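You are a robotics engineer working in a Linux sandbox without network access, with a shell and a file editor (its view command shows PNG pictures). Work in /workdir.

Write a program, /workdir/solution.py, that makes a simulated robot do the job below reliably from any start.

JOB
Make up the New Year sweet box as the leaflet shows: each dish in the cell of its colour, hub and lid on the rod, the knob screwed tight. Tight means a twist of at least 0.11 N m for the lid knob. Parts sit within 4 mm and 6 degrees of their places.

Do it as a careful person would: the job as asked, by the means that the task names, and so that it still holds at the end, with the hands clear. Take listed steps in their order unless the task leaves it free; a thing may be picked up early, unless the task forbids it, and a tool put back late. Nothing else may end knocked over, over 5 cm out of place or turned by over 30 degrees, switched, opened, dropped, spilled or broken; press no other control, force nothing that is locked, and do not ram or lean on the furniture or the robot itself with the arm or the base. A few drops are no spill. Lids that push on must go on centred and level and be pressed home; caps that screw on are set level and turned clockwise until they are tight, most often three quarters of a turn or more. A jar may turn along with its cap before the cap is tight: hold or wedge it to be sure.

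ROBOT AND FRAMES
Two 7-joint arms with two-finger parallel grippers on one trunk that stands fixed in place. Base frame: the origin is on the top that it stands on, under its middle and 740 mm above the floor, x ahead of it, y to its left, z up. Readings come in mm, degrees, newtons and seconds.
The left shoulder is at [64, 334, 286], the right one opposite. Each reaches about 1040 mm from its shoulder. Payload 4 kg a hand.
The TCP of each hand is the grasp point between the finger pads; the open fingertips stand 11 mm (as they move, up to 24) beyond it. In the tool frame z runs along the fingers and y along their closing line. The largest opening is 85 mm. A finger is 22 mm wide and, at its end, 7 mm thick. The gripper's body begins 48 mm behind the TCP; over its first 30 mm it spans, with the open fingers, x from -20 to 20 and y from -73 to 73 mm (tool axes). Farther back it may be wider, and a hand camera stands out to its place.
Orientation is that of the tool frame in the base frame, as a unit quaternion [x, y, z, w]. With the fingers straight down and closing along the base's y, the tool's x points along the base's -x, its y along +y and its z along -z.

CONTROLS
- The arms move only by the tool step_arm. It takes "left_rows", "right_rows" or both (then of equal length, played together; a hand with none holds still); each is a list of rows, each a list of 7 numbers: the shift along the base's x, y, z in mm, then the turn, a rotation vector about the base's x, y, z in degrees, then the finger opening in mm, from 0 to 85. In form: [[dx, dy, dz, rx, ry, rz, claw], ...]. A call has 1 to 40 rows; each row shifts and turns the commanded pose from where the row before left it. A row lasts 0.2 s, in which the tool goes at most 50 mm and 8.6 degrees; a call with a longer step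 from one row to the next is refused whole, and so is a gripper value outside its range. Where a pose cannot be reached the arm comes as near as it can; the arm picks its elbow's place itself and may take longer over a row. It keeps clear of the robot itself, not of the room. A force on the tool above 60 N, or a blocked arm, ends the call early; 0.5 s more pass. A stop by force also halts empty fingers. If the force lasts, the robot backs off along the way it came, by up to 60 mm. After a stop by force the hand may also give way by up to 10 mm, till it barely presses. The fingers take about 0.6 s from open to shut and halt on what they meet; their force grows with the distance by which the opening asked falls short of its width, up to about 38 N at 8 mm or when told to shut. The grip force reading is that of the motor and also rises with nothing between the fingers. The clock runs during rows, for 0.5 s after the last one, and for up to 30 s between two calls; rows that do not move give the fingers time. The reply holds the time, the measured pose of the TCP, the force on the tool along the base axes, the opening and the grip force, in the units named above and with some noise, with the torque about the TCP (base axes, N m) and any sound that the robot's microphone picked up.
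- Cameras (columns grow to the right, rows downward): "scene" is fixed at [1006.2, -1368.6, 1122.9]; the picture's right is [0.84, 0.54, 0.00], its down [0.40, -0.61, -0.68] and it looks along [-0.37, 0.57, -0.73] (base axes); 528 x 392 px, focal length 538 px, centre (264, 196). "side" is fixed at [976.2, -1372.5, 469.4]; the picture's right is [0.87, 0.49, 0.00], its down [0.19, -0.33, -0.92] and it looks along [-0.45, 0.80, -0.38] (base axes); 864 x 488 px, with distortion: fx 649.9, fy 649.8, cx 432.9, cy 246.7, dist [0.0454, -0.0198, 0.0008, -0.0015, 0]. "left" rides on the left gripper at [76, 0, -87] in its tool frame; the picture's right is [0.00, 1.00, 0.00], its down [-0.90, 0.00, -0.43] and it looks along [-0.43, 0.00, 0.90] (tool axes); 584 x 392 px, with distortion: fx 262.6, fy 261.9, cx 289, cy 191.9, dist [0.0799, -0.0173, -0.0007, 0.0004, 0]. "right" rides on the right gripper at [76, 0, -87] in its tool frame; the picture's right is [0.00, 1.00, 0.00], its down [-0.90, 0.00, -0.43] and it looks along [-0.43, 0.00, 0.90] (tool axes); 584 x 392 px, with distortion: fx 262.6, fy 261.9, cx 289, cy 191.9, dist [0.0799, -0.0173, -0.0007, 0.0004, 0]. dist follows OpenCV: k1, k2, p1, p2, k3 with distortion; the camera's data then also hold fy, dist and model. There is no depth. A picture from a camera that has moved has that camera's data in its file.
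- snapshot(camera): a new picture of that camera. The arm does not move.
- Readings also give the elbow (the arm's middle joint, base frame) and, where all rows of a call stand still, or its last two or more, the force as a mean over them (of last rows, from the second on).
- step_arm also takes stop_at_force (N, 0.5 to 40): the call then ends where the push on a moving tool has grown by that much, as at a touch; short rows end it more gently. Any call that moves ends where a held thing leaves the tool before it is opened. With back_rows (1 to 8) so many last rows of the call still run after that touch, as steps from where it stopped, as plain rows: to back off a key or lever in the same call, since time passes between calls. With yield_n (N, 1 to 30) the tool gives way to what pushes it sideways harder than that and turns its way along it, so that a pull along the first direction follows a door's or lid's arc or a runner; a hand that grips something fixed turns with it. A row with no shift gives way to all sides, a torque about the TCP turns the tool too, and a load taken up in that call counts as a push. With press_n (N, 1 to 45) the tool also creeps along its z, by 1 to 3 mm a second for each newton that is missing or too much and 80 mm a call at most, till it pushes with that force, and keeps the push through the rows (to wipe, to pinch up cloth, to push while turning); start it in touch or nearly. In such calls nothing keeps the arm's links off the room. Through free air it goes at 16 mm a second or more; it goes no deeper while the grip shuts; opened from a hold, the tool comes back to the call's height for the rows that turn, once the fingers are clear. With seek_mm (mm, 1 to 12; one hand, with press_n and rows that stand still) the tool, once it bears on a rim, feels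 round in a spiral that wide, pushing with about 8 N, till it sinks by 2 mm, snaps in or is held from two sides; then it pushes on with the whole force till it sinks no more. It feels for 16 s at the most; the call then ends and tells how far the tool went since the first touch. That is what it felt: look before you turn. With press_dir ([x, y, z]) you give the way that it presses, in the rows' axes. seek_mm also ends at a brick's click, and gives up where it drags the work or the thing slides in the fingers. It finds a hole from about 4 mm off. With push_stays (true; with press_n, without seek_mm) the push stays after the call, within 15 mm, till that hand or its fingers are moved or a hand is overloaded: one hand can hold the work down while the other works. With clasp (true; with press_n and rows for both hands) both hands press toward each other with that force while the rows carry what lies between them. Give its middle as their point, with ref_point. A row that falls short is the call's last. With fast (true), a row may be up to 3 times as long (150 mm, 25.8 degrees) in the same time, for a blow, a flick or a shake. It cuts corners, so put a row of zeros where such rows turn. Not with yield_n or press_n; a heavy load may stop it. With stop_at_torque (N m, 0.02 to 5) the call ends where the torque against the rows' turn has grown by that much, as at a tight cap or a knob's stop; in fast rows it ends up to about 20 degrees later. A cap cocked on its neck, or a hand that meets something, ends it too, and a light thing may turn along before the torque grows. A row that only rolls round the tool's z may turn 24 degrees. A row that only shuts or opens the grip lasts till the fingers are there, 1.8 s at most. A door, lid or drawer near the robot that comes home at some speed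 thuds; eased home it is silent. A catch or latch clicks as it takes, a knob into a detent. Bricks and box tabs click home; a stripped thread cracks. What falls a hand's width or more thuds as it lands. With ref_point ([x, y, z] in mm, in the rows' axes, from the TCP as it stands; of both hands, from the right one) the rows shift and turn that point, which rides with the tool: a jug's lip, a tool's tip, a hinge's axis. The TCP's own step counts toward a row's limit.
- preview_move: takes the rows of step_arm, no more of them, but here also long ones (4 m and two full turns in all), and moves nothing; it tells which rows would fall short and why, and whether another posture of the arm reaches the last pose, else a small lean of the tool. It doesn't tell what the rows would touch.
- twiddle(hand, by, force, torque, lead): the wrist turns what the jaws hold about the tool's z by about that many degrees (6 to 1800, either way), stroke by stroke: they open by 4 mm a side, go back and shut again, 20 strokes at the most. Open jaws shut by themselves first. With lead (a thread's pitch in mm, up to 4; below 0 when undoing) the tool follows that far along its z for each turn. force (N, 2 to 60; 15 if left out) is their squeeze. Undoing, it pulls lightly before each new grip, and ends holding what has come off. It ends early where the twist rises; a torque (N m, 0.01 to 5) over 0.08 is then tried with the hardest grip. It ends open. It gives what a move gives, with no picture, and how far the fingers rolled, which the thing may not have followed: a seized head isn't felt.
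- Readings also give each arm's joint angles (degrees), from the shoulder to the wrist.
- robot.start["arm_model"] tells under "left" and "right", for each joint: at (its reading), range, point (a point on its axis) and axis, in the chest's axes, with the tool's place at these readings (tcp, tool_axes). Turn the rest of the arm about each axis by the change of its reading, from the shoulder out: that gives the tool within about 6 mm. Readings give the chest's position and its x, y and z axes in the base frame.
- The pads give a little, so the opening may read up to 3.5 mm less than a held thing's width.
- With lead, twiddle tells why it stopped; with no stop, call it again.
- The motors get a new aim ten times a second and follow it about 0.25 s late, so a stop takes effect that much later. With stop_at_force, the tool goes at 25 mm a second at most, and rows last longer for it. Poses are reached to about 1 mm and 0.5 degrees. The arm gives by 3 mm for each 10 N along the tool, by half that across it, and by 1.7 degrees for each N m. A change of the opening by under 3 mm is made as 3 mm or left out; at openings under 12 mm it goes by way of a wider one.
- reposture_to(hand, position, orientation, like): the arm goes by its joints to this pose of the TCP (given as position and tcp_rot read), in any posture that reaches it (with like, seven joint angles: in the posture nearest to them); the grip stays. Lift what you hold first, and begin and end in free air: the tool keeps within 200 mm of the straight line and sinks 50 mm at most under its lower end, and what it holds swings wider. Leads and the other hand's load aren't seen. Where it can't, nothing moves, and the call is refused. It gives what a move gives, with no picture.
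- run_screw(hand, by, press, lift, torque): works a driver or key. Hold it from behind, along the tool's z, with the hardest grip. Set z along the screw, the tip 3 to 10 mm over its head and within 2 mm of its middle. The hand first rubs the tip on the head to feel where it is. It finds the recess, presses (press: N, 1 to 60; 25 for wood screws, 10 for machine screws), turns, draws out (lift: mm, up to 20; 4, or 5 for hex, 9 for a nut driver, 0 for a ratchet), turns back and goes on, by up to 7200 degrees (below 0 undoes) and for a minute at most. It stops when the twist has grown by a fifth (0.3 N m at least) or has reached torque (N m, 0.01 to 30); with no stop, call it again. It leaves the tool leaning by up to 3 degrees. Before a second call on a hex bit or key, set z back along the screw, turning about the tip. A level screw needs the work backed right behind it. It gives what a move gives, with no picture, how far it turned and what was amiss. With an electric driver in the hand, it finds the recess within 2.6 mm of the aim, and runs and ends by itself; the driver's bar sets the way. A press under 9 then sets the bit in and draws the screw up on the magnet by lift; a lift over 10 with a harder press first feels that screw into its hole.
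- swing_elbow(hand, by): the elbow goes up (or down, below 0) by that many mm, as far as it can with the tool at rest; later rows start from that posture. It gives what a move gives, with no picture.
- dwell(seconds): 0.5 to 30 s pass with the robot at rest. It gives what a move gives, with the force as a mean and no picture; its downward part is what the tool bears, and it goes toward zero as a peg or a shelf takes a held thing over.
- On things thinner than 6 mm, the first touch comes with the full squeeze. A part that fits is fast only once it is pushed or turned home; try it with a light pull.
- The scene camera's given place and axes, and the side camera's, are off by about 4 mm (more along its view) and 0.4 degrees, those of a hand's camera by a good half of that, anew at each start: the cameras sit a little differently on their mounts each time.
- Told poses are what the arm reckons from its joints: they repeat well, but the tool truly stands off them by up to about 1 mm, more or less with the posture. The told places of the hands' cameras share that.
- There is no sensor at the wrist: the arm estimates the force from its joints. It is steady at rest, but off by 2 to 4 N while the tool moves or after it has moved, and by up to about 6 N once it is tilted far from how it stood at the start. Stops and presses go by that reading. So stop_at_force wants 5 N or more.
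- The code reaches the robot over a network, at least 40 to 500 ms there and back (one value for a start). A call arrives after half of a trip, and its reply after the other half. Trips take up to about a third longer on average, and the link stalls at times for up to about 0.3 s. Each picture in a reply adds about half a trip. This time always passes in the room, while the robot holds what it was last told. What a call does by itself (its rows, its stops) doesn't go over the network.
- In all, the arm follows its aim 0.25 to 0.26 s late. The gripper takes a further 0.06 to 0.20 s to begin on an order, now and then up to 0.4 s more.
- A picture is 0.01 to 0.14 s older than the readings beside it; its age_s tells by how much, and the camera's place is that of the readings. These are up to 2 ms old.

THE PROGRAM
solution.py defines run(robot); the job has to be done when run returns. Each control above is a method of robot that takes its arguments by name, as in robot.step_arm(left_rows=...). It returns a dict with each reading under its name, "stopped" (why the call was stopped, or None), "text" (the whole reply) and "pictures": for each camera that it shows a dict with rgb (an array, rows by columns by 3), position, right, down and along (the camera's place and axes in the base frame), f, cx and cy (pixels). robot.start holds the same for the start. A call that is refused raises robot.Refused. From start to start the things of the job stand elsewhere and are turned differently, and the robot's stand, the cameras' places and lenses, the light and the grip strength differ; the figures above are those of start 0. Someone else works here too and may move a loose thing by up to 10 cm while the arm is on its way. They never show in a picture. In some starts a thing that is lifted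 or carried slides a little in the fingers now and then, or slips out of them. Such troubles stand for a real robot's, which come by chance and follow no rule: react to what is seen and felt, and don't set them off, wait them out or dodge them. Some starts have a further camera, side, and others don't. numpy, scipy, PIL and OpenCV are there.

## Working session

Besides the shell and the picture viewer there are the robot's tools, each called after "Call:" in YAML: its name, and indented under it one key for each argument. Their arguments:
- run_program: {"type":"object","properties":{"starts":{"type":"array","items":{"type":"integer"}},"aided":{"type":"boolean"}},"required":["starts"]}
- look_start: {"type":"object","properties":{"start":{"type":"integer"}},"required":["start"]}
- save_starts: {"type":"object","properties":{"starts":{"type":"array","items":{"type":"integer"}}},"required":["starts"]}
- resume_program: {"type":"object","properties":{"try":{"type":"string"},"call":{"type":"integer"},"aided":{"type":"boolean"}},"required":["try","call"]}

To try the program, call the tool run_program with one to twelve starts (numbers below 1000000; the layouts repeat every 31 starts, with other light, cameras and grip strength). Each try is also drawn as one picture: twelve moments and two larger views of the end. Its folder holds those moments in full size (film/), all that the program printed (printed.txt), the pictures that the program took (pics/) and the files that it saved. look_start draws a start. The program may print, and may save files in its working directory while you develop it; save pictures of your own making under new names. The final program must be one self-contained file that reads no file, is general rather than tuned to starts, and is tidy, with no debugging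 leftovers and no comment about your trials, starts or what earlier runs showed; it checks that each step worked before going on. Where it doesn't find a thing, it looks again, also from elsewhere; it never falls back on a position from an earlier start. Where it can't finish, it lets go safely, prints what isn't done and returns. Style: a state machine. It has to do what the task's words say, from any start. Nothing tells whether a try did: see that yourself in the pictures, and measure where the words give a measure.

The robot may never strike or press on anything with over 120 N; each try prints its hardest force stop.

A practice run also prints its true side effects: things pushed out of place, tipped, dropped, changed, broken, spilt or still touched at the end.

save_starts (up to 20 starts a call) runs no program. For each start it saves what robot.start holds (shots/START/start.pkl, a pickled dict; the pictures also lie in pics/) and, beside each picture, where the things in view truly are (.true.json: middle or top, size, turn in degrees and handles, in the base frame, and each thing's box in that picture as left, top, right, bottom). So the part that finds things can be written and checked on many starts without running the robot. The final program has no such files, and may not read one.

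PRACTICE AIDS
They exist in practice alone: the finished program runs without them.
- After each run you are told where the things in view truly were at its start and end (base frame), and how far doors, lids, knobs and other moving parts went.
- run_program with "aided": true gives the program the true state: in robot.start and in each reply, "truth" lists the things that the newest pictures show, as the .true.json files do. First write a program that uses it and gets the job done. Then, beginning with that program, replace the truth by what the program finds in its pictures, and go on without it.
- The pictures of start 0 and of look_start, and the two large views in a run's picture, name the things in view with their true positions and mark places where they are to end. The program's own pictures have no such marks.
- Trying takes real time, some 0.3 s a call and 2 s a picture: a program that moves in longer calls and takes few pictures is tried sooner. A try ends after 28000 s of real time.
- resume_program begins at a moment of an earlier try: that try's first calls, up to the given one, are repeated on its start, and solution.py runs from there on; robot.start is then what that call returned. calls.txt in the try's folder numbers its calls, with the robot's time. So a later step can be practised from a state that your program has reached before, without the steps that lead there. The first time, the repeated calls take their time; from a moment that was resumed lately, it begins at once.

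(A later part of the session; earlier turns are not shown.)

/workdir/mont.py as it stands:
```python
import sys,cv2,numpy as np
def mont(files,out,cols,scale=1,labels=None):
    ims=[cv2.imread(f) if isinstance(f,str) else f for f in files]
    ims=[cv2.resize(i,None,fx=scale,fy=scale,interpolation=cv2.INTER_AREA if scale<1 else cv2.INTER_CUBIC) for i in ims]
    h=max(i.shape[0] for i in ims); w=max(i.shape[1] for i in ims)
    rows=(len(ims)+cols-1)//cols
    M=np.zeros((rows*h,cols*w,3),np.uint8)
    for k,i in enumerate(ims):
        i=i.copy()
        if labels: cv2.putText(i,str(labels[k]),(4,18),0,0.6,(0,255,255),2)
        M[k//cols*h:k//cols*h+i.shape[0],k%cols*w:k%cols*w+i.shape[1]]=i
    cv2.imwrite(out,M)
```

View /workdir/v/leaf.png

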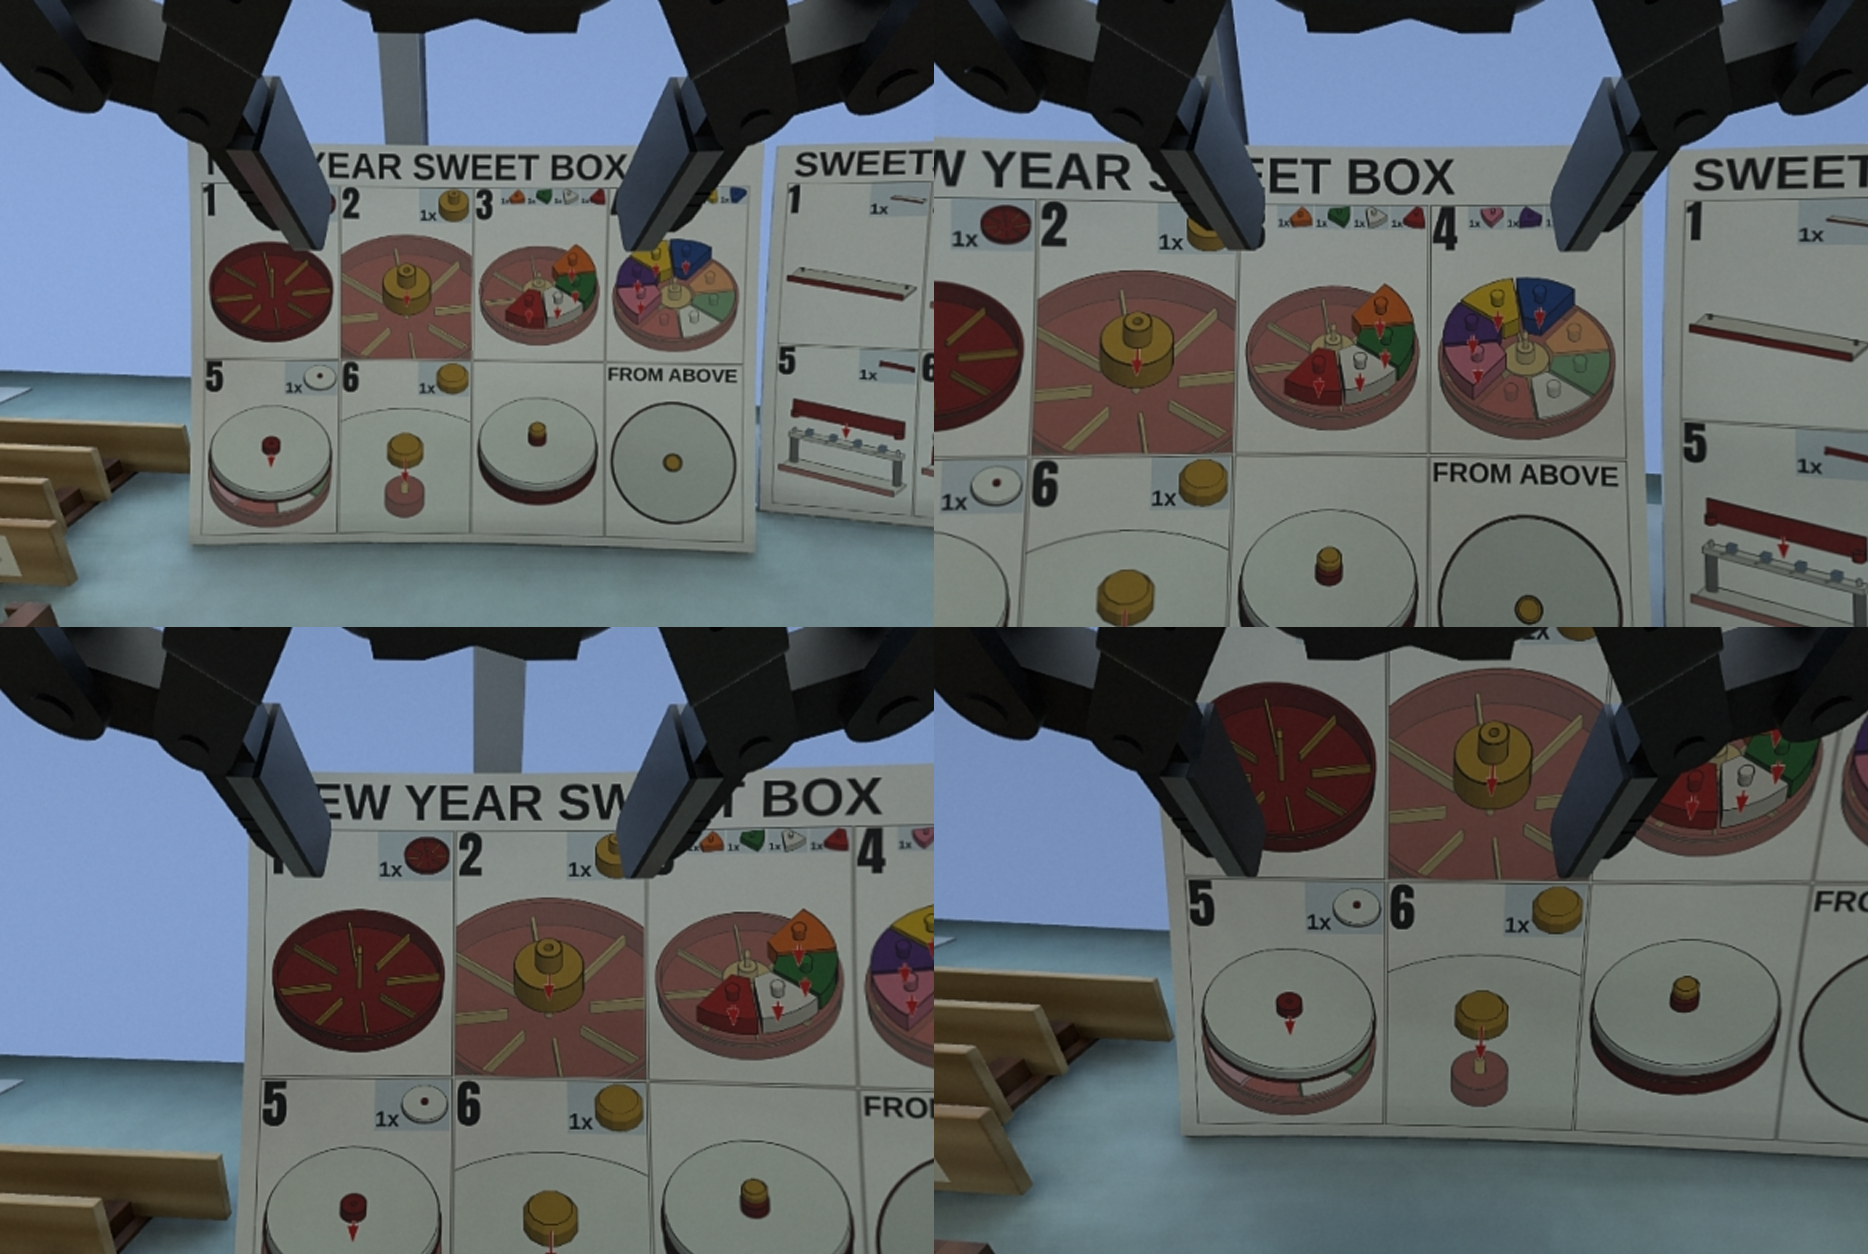

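View /workdir/v/a.png

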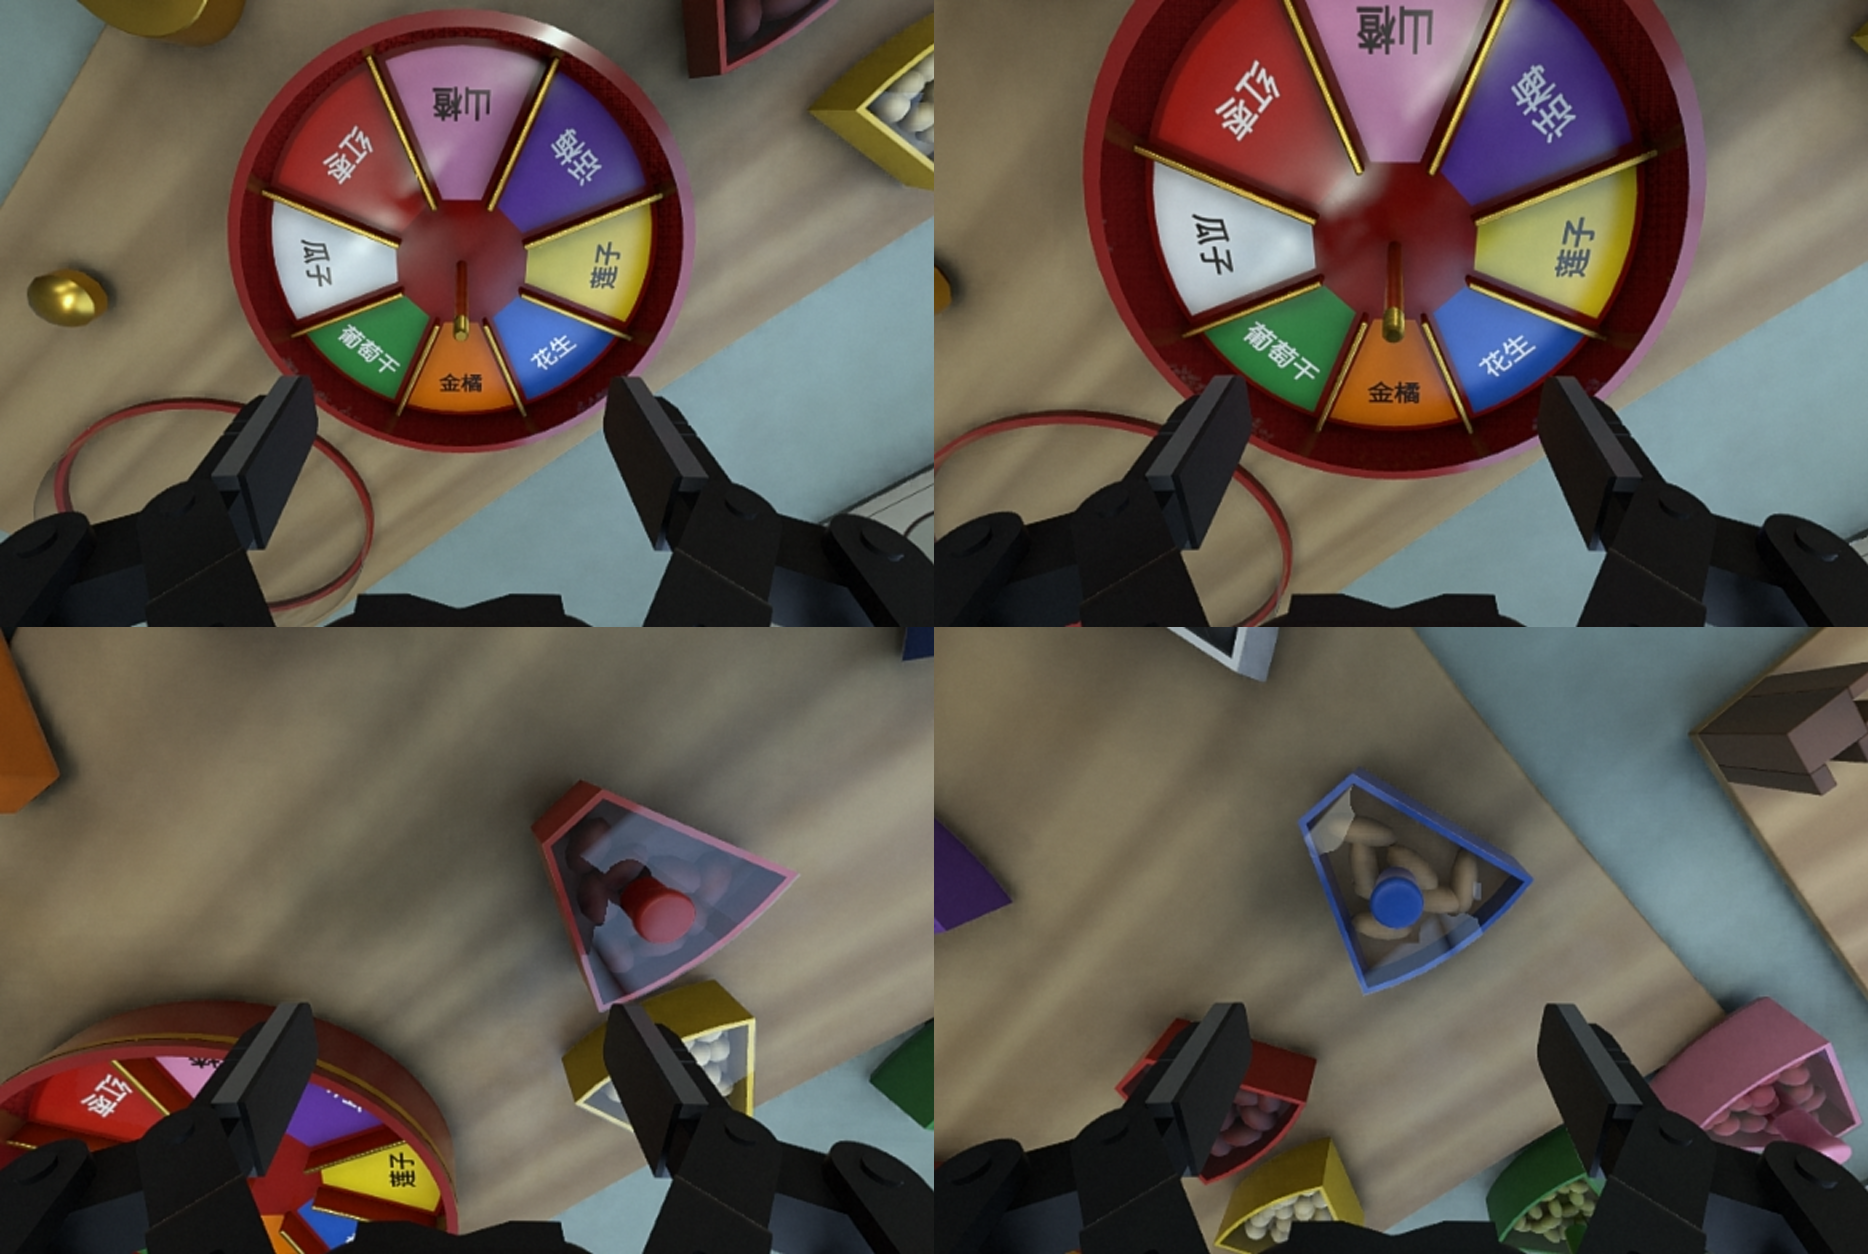

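View /workdir/v/b.png

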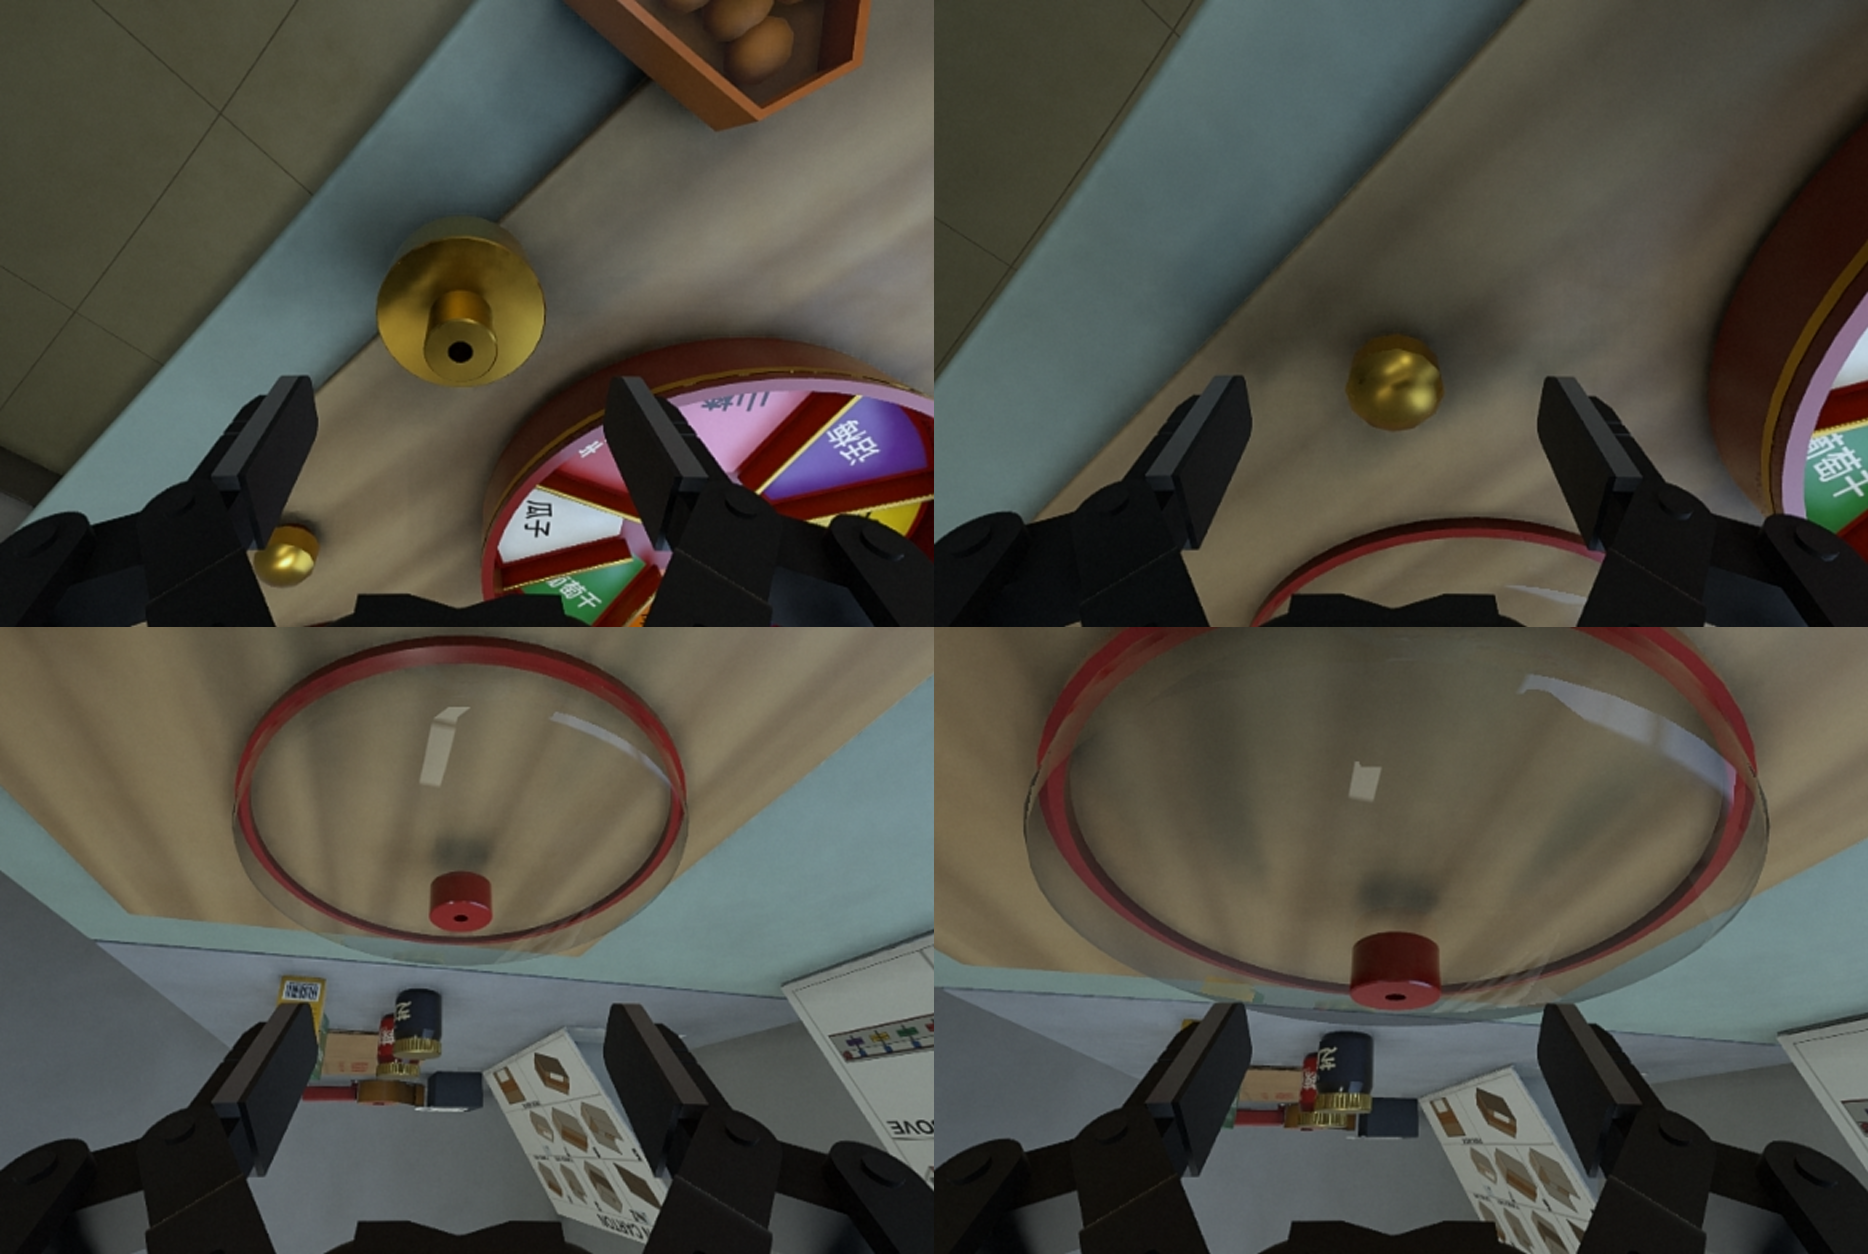

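```bash
cd /workdir; cat > dev.py <<'E'
import numpy as np, pickle, time
from scipy.spatial.transform import Rotation as Rot
BASE={'right':np.array([60,-330.]),'left':np.array([60,330.])}
def rz(a): return Rot.from_euler('z',a,degrees=True)
def ry(a): return Rot.from_euler('y',a,degrees=True)
def down(yaw):
    "tool down; yaw 0 = start pose (camera toward -x)"
    return rz(yaw)*Rot.from_quat([0,1,0,0])
def wrap(a): return (a+180)%360-180
class Dev:
    def __init__(s,robot):
        s.r=robot; s.last=robot.start; s.n=0; s.grip={h:(85 if robot.start[h+'_finger_gap']>80 else 0) for h in BASE}; s.truth={}; s.note(robot.start)
        s.cmd={h:s.pose(h) for h in BASE}
    def note(s,r):
        for t in r.get('truth',[]) or []: s.truth[t['name']]=t
    def pose(s,h): return np.array(s.last[h+'_position'],float),Rot.from_quat(s.last[h+'_tcp_rot'])
    def az(s,h,p): return np.degrees(np.arctan2(p[1]-BASE[h][1],p[0]-BASE[h][0]))
    def roll(s,h,p,R):
        x=R.apply([1,0,0]); return wrap(np.degrees(np.arctan2(x[1],x[0]))-s.az(h,p))
    def tool(s,h,p,roll,lean=0):
        "roll 0: camera on the outer side; lean>0 raises the camera"
        return down(s.az(h,p)+180+roll)*ry(lean)
    def rows(s,h,rows,tag='rows',show=True,**kw):
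        s.last=s.r.step_arm(**{h+'_rows':[list(map(float,r)) for r in rows]},**kw); s.grip[h]=rows[-1][6]; s.cmd[h]=s.pose(h)
        if show: s.show(h,tag)
        return s.last
    def go(s,h,p,R=None,grip=None,step=45,show=True,settle=0,**kw):
        p0,R0=s.cmd[h]; p=np.array(p,float)
        if R is None: R=R0
        if grip is not None: s.grip[h]=grip
        turn=s.roll(h,p,R)-s.roll(h,p0,R0)+wrap(s.az(h,p)-s.az(h,p0))
        w=(R*(rz(turn)*R0).inv()).as_rotvec(degrees=True)
        n=int(max(1,np.ceil(max(np.linalg.norm(p-p0)/step,(abs(turn)+np.linalg.norm(w))/8))))
        Rs=[rz(turn*i/n)*R0*Rot.from_rotvec((rz(turn)*R0).inv().apply(w)*i/n,degrees=True) for i in range(n+1)]
        rows=[list((p-p0)/n)+list((Rs[i+1]*Rs[i].inv()).as_rotvec(degrees=True))+[s.grip[h]] for i in range(n)]+[[0]*6+[s.grip[h]]]*settle
        for i in range(0,len(rows),40):
            s.last=s.r.step_arm(**{h+'_rows':rows[i:i+40]},**kw)
        pm,Rm=s.pose(h); s.err=(pm-p,(Rm*R.inv()).as_rotvec(degrees=True))
        s.cmd[h]=(p,R) if not s.last['stopped'] and np.linalg.norm(pm-p)<6 else (pm,Rm)
        if show: s.show(h,'go err %s %s'%(s.err[0].round(1),s.err[1].round(1)))
        return s.last
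    def show(s,h,tag):
        L=s.last
        print(tag,L['t'],L[h+'_position'],'F',L[h+'_contact_force'],'T',L[h+'_wrist_torque'],'gap',L[h+'_finger_gap'],L[h+'_finger_force'],'q',np.round(L[h+'_joint angles']).astype(int).tolist(),L['stopped'])
        extra=[l for l in L['text'].split('\n') if not l.startswith(('t:','left_','right_','chest','right joints','left joints','truth'))]
        if extra: print('   >>',extra)
    def save(s,name,rep=None):
        pickle.dump(rep or s.last,open(name+'.pkl','wb'))
    def snap(s,cam,name):
        r=s.r.snapshot(camera=cam); s.note(r); r=dict(s.last,**{k:r[k] for k in r if k in('pictures','truth')}); s.save(name,r); return r
    def view(s,h,target,dist,roll,lean,name,aim=12):
        "target seen aim degrees above the picture's middle"
        R=s.tool(h,target,roll,lean); a=np.radians(25.5-aim)
        p=np.array(target,float)-R.apply(np.array([76,0,-87])+dist*np.array([-np.sin(a),0,np.cos(a)]))
        s.go(h,p,R,settle=2); return s.snap(h,name)
    def c(s,n): return np.array(s.truth[n]['centre'])
E
cat > solution.py <<'E'
import sys; sys.path.insert(0,'/workdir')
from dev import *
def run(robot):
    d=Dev(robot)
    h='right'
    T=np.array([577,-605,15.])
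    d.go(h,[500,-560,250],d.tool(h,T,-140))
    for i in range(3): d.go(h,[500,-560,250])
    for i in range(4):
        e=d.err[0]; c=d.cmd[h]; d.rows(h,[list(-e)+[0,0,0,85]]); d.err=(d.pose(h)[0]-[500,-560,250],0); print(d.err[0].round(1))
    d.cmd[h]=c
    k=0
    for roll,lean,dist in[(-140,0,230),(-90,0,210),(-90,15,260),(-40,10,220),(0,0,210),(0,30,220),(50,0,300),(100,-15,220),(140,0,220),(140,-30,260)]:
        d.view(h,T,dist,roll,lean,f'tray{k}',aim=14); k+=1
    d.go(h,[500,-500,200],d.tool(h,T,140))
    k=0
    for roll,lean,dist in[(140,0,160),(100,-25,170),(60,0,150),(0,15,150),(0,-25,170),(-60,0,150),(-120,-25,170),(-140,10,150)]:
        d.view(h,d.c('lotus seed dish')+[0,0,5],dist,roll,lean,f'dish{k}',aim=5); k+=1
    d.go(h,[450,-600,200],d.tool(h,T,-140))
    k=0
    for roll,lean,dist in[(-140,0,160),(-100,-30,180),(-30,0,150),(30,15,150),(90,-30,180),(140,0,150)]:
        d.view(h,d.c('centre hub')+[0,0,5],dist,roll,lean,f'hub{k}',aim=5); k+=1
    k=0
    for roll,lean,dist in[(150,-15,150),(150,-35,160),(100,0,150),(0,25,150),(-150,-35,160)]:
        d.view(h,d.c('lid knob'),dist,roll,lean,f'knob{k}',aim=5); k+=1
    k=0
    for roll,lean,dist in[(-160,-35,240),(-160,-45,180),(-160,-35,300)]:
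        d.view(h,d.c('sweet box lid'),dist,roll,lean,f'lid{k}',aim=5); k+=1
    d.go(h,[600,-700,250],d.tool(h,T,-100))
    d.go(h,[600,-700,250],d.tool(h,T,0))
    for roll,lean,dist in[(0,45,260),(0,45,190),(0,55,220)]:
        d.view(h,d.c('sweet box lid'),dist,roll,lean,f'lid{k}',aim=15); k+=1
    d.go(h,[400,-780,300],d.tool(h,[400,-780],0))
    for g in (85,70,55,40,30,18,0):
        d.go(h,[400,-780,300],grip=g,settle=4); d.snap(h,f'grip{g}')
    d.snap('side','side')
E
```

```text
(no output)
```

Call:
run_program:
  starts: [1]
  aided: true

```text
start 1: the program ran to its end; ended at 152 s after 98 calls; force stops 0; side effects: none; picture: runs/006_start1/film.png
truly, at the start (base frame, mm): red date dish middle [446.0, -497.0, 32.0], turned 43.0 degrees; melon seed dish middle [211.0, -422.0, 32.0], turned 83.0 degrees; green raisin dish middle [505.0, -261.0, 24.0], turned -122.0 degrees; kumquat dish middle [358.0, -653.0, 30.0], turned -149.0 degrees; peanut dish middle [308.0, -358.0, 32.0], turned 39.0 degrees; lotus seed dish middle [504.0, -405.0, 32.0], turned -143.0 degrees; dried plum dish middle [312.0, -550.0, 32.0], turned 124.0 degrees; haw candy dish middle [413.0, -192.0, 28.0], turned -118.0 degrees; centre hub middle [452.0, -722.0, 33.0], turned -162.0 degrees; sweet box lid middle [776.0, -776.0, 28.0], turned -45.0 degrees; lid knob middle [596.0, -810.0, 19.0], turned 58.0 degrees; end board middle [366.0, 83.0, 30.0], turned -45.0 degrees; back board middle [392.0, 109.0, 30.0], turned -45.0 degrees; end board middle [341.0, 58.0, 30.0], turned -45.0 degrees; labelled board middle [315.0, 33.0, 30.0], turned -45.0 degrees; sweet box leaflet middle [671.0, -157.0, 145.0], turned -40.0 degrees
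truly, at the end (base frame, mm): red date dish middle [446.0, -497.0, 32.0], turned 43.0 degrees; melon seed dish middle [211.0, -422.0, 32.0], turned 83.0 degrees; green raisin dish middle [505.0, -261.0, 24.0], turned -122.0 degrees; kumquat dish middle [358.0, -653.0, 30.0], turned -149.0 degrees; peanut dish middle [308.0, -358.0, 32.0], turned 39.0 degrees; lotus seed dish middle [504.0, -405.0, 32.0], turned -143.0 degrees; dried plum dish middle [312.0, -550.0, 32.0], turned 124.0 degrees; haw candy dish middle [413.0, -192.0, 28.0], turned -118.0 degrees; centre hub middle [452.0, -722.0, 33.0], turned -162.0 degrees; sweet box lid middle [776.0, -776.0, 28.0], turned -45.0 degrees; lid knob middle [596.0, -810.0, 19.0], turned 58.0 degrees; end board middle [366.0, 83.0, 30.0], turned -45.0 degrees; back board middle [392.0, 109.0, 30.0], turned -45.0 degrees; end board middle [341.0, 58.0, 30.0], turned -45.0 degrees; labelled board middle [315.0, 33.0, 30.0], turned -45.0 degrees; sweet box leaflet middle [671.0, -157.0, 145.0], turned -40.0 degrees
 [-0.8, 0.5, 2.0] T [0.08, 0.14, -0.14] gap 85.0 0.1 q [-31, 52, 21, 69, -54, 40, -115] None
go err [-2.5 -0.7  0.7] [-0.  -0.1  0.5] 113.4 [726.0, -766.7, 95.6] F [-1.1, 0.5, 3.1] T [-0.09, 0.11, -0.07] gap 85.0 0.1 q [-41, 57, 1, 72, -67, 23, -93] None
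go err [-2.5 -0.9  0.9] [0.1 0.  0.2] 115.5 [641.3, -749.0, 171.1] F [0.8, -0.4, 1.7] T [0.11, 0.43, -0.09] gap 85.0 0.1 q [-34, 44, 17, 78, -52, 38, -112] None
go err [-3.  -0.8  0.3] [0.4 0.3 0.2] 119.4 [597.0, -700.8, 250.3] F [1.9, -1.2, -0.6] T [0.24, 0.37, 0.12] gap 85.0 0.0 q [-29, 54, 22, 31, -18, 96, -87] None
go err [-2.9 -0.8 -0.6] [-0.3  0.3 -0. ] 122.8 [597.1, -700.8, 249.4] F [1.3, -0.7, -0.1] T [0.23, 0.26, 0.02] gap 85.0 0.0 q [-33, 54, 7, 32, -5, 95, 9] None
go err [-2.8 -0.  -0.1] [-0.3  0.1  0.1] 125.8 [654.8, -702.3, 126.9] F [-0.8, 0.8, 2.1] T [0.13, 0.1, -0.12] gap 85.0 0.1 q [-34, 43, -3, 98, -12, -7, 14] None
go err [-3.4 -1.1 -0.8] [-0.2  0.1  0.1] 127.7 [687.9, -724.3, 68.5] F [-0.7, 2.0, 2.7] T [-0.08, 0.13, 0.08] gap 85.0 0.0 q [-34, 53, -3, 91, -11, -9, 14] None
go err [-3.3 -0.3 -0.9] [-0.3  0.3 -0.1] 129.7 [665.3, -709.4, 71.9] F [0.2, 0.8, 2.1] T [0.05, 0.4, -0.19] gap 85.0 0.0 q [-37, 54, -7, 103, -5, -32, 10] None
go err [-3.1 -1.2 -1.6] [-0.1 -0.1  0.1] 133.7 [396.9, -781.2, 298.4] F [1.0, -0.4, 1.2] T [0.22, 0.18, -0.15] gap 85.0 0.0 q [-48, 36, 12, 57, -7, 87, 5] None
go err [-3.5 -0.1 -0.3] [-0.1 -0.1  0.1] 136.2 [396.5, -780.1, 299.7] F [0.9, -0.7, 0.1] T [0.25, 0.23, -0.13] gap 85.0 0.0 q [-48, 36, 12, 57, -7, 87, 5] None
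go err [-3.5 -0.1 -0.4] [-0.1 -0.1  0.1] 138.6 [396.5, -780.1, 299.6] F [1.0, -0.6, -0.1] T [0.23, 0.24, -0.13] gap 70.0 0.1 q [-48, 36, 12, 57, -7, 87, 5] None
go err [-3.5 -0.1 -0.5] [-0.1 -0.1  0.1] 140.9 [396.5, -780.1, 299.5] F [1.2, -0.6, -0.2] T [0.22, 0.27, -0.13] gap 55.3 0.1 q [-48, 36, 12, 57, -7, 87, 5] None
go err [-3.5 -0.1 -0.6] [-0.1 -0.1  0.1] 143.5 [396.5, -780.1, 299.4] F [0.9, -0.6, -0.2] T [0.22, 0.23, -0.13] gap 39.9 0.0 q [-48, 36, 12, 57, -7, 87, 5] None
go err [-3.5 -0.1 -0.6] [-0.1 -0.1  0.1] 145.8 [396.5, -780.1, 299.4] F [1.2, -0.6, -0.2] T [0.23, 0.27, -0.14] gap 30.1 0.1 q [-48, 36, 12, 57, -7, 87, 5] None
go err [-3.5 -0.1 -0.6] [-0.1 -0.1  0.1] 148.2 [396.5, -780.1, 299.4] F [1.1, -0.6, 0.0] T [0.23, 0.25, -0.14] gap 17.8 0.0 q [-48, 36, 12, 57, -7, 87, 5] None
go err [-4.  -0.4 -0.4] [-0.2  0.2  0.1] 150.7 [396.0, -780.4, 299.6] F [1.9, 0.1, 0.4] T [0.15, 0.46, -0.11] gap 0.0 16.1 q [-48, 36, 12, 57, -7, 87, 5] None
```

```bash
cd /workdir; head -30 runs/006_start1/printed.txt | cut -c1-190; cat > pk.py <<'E'
import pickle,numpy as np
def PK(run,n): return pickle.load(open(f'/workdir/runs/{run}/{n}.pkl','rb'))
def IM(run,n):
    p=list(PK(run,n)['pictures'].values())[0]; return np.ascontiguousarray(p['rgb'][...,::-1])
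E
python3 -c "
from mont import *;from pk import *
R='006_start1'
ims=[IM(R,f'dish{i}')[70:270,190:390] for i in range(8)]+[IM(R,f'hub{i}')[70:270,190:390] for i in (1,3,4)]+[IM(R,f'knob{i}')[120:220,240:340].repeat(2,0).repeat(2,1) for i in (0,1,3,4)]
mont(ims,'v/a.png',5,1.7)
mont([IM(R,n) for n in ('tray5','tray9','lid4','grip55','grip30','grip18')],'v/b.png',3,1)
"
```

```text
go err [-0.9 -1.1  0.5] [-0.1 -0.  -0.1] 3.2 [499.1, -561.1, 250.5] F [0.6, -0.3, -1.4] T [0.03, -0.01, -0.06] gap 85.0 0.1 q [-19, 28, 15, 81, -7, 72, -134] None
go err [-0.3 -0.1  0.6] [-0.1 -0.  -0.1] 4.9 [499.7, -560.1, 250.6] F [0.4, -0.7, -1.4] T [0.02, -0.06, -0.17] gap 85.0 0.2 q [-18, 28, 15, 81, -7, 72, -134] None
go err [-0.4 -0.2  0.7] [-0.1 -0.  -0.1] 5.9 [499.6, -560.2, 250.7] F [0.2, -0.9, -1.2] T [0.04, -0.09, -0.17] gap 85.0 0.1 q [-18, 28, 15, 81, -7, 72, -134] None
go err [-0.4 -0.2  0.7] [-0.1 -0.  -0.1] 6.8 [499.6, -560.2, 250.7] F [0.2, -0.7, -1.2] T [0.02, -0.09, -0.17] gap 85.0 0.1 q [-18, 28, 15, 81, -7, 72, -134] None
rows 7.8 [500.4, -559.4, 249.4] F [0.1, -0.8, -0.2] T [0.04, -0.13, -0.14] gap 85.0 0.1 q [-18, 28, 15, 81, -7, 72, -134] None
[ 0.4  0.6 -0.6]
rows 8.8 [499.8, -561.1, 250.7] F [0.9, -0.1, -0.3] T [-0.04, -0.02, -0.11] gap 85.0 0.1 q [-19, 28, 15, 80, -7, 72, -134] None
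[-0.2 -1.1  0.7]
rows 9.7 [500.3, -559.0, 249.8] F [0.9, -0.7, 0.4] T [0.01, -0.03, 0.06] gap 85.0 0.1 q [-18, 28, 15, 81, -7, 72, -134] None
[ 0.3  1.  -0.2]
rows 10.7 [499.6, -560.8, 249.9] F [0.5, -0.3, 0.4] T [0.01, 0.01, 0.06] gap 85.0 0.0 q [-18, 28, 15, 81, -7, 72, -134] None
[-0.4 -0.8 -0.1]
go err [-0.8 -1.3 -0.6] [ 0.3  0.  -0.1] 12.6 [605.7, -600.0, 152.8] F [-1.4, 0.1, -0.4] T [0.05, -0.22, 0.08] gap 85.0 0.0 q [-20, 48, 14, 62, -11, 71, -135] None
go err [-0.5 -1.   0. ] [0.1 0.2 0. ] 15.6 [592.5, -575.9, 133.8] F [0.8, -2.4, -0.2] T [0.54, 0.13, -0.03] gap 85.0 0.0 q [-24, 46, 2, 69, -2, 65, -92] None
go err [-0.5 -1.7 -0.2] [-0.1  0.1 -0.2] 17.5 [607.9, -547.8, 170.6] F [0.2, -1.3, -2.0] T [0.17, 0.05, 0.09] gap 85.0 0.1 q [-10, 47, 10, 63, 8, 74, -104] None
go err [-1.  -1.8 -0.2] [-0.1  0.1  0. ] 20.5 [555.8, -556.7, 135.8] F [0.2, 0.5, 0.8] T [0.1, 0.13, 0.0] gap 85.0 0.0 q [-24, 37, -6, 89, 15, 49, -58] None
go err [-0.7 -1.8 -0.2] [ 0.   0.1 -0.1] 23.4 [546.2, -590.8, 133.6] F [0.3, 0.3, 0.1] T [0.15, -0.09, 0.15] gap 85.0 0.1 q [-40, 44, -21, 78, 16, 62, -12] None
go err [-0.4 -2.  -0.1] [-0.2 -0.1 -0.1] 26.2 [495.3, -563.7, 110.2] F [1.0, 1.7, 1.5] T [-0.2, 0.24, -0.04] gap 85.0 0.1 q [-25, 28, 4, 125, 33, -4, -33] None
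go err [-1.1 -1.6  0.1] [-0.2 -0.  -0.2] 29.9 [560.9, -612.7, 222.1] F [-0.1, -1.9, -0.5] T [0.46, 0.03, -0.06] gap 85.0 0.1 q [-49, 47, -45, 63, 32, 81, 31] None
go err [-1.2 -1.6 -0.4] [ 0.1 -0.  -0.2] 33.2 [576.5, -604.5, 147.1] F [0.5, -0.7, 1.4] T [0.17, 0.05, 0.0] gap 85.0 0.1 q [-42, 53, -46, 71, 51, 77, 64] None
go err [-1.9 -1.9 -0.7] [-0.1 -0.2  0. ] 36.2 [587.1, -636.7, 142.9] F [-0.1, -0.4, -0.4] T [0.07, 0.08, -0.02] gap 85.0 0.2 q [-52, 60, -58, 61, 48, 80, 115] None
go err [-1.9 -2.3 -0.2] [ 0.1 -0.3 -0.1] 38.5 [551.5, -548.9, 172.2] F [0.0, 0.7, 0.1] T [-0.14, 0.16, 0.06] gap 85.0 0.0 q [-39, 37, -44, 102, 68, 58, 72] None
go err [-1.4 -2.3  0.2] [-0.3 -0.4 -0.2] 40.5 [498.6, -502.3, 200.2] F [0.7, -1.2, -0.9] T [0.5, 0.12, 0.07] gap 85.0 0.1 q [-56, 40, -59, 90, 37, 70, 102] None
go err [-1.8 -1.7 -1.1] [ 0.2 -0.2 -0.1] 42.3 [515.1, -421.9, 98.8] F [0.3, -0.7, -0.8] T [0.33, -0.01, 0.07] gap 85.0 0.1 q [-45, 49, -57, 99, 48, 59, 101] None
go err [-2.  -2.1 -0.3] [-0.2 -0.1  0.1] 45.6 [501.9, -391.5, 109.1] F [-0.4, -0.3, 0.4] T [-0.03, 0.09, -0.05] gap 85.0 0.1 q [-14, 41, -35, 104, 54, 63, 40] None
go err [-1.6 -2.  -0.5] [-0.3 -0.1  0.2] 49.0 [487.4, -425.1, 90.0] F [0.1, -0.2, -0.1] T [0.14, -0.01, -0.01] gap 85.0 0.0 q [-38, 40, -38, 105, 33, 47, 33] None
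go err [-2.  -1.7 -0. ] [-0.4 -0.1 -0.1] 52.5 [466.0, -400.6, 82.6] F [-0.5, -1.8, -0.2] T [0.55, -0.13, 0.17] gap 85.0 0.1 q [-18, 27, -10, 126, 23, 13, -22] None
go err [-1.5 -1.1 -0.3] [0.1 0.  0. ] 55.3 [517.9, -408.7, 109.1] F [0.3, -3.8, -0.7] T [0.62, 0.06, -0.07] gap 85.0 0.1 q [-13, 51, -7, 70, 5, 84, -3] None
go err [-0.9 -1.9  0.7] [0.1 0.1 0.1] 59.1 [494.9, -384.9, 91.2] F [0.1, -1.4, 0.0] T [0.55, 0.04, -0.01] gap 85.0 0.0 q [-1, 33, 9, 106, -8, 42, -55] None
go err [-1.8 -2.5 -0. ] [-0.  -0.   0.1] 62.8 [492.3, -419.5, 109.4] F [0.0, -1.4, 0.7] T [0.32, -0.11, -0.15] gap 85.0 0.0 q [-24, 31, 7, 114, -46, 40, -63] None
```

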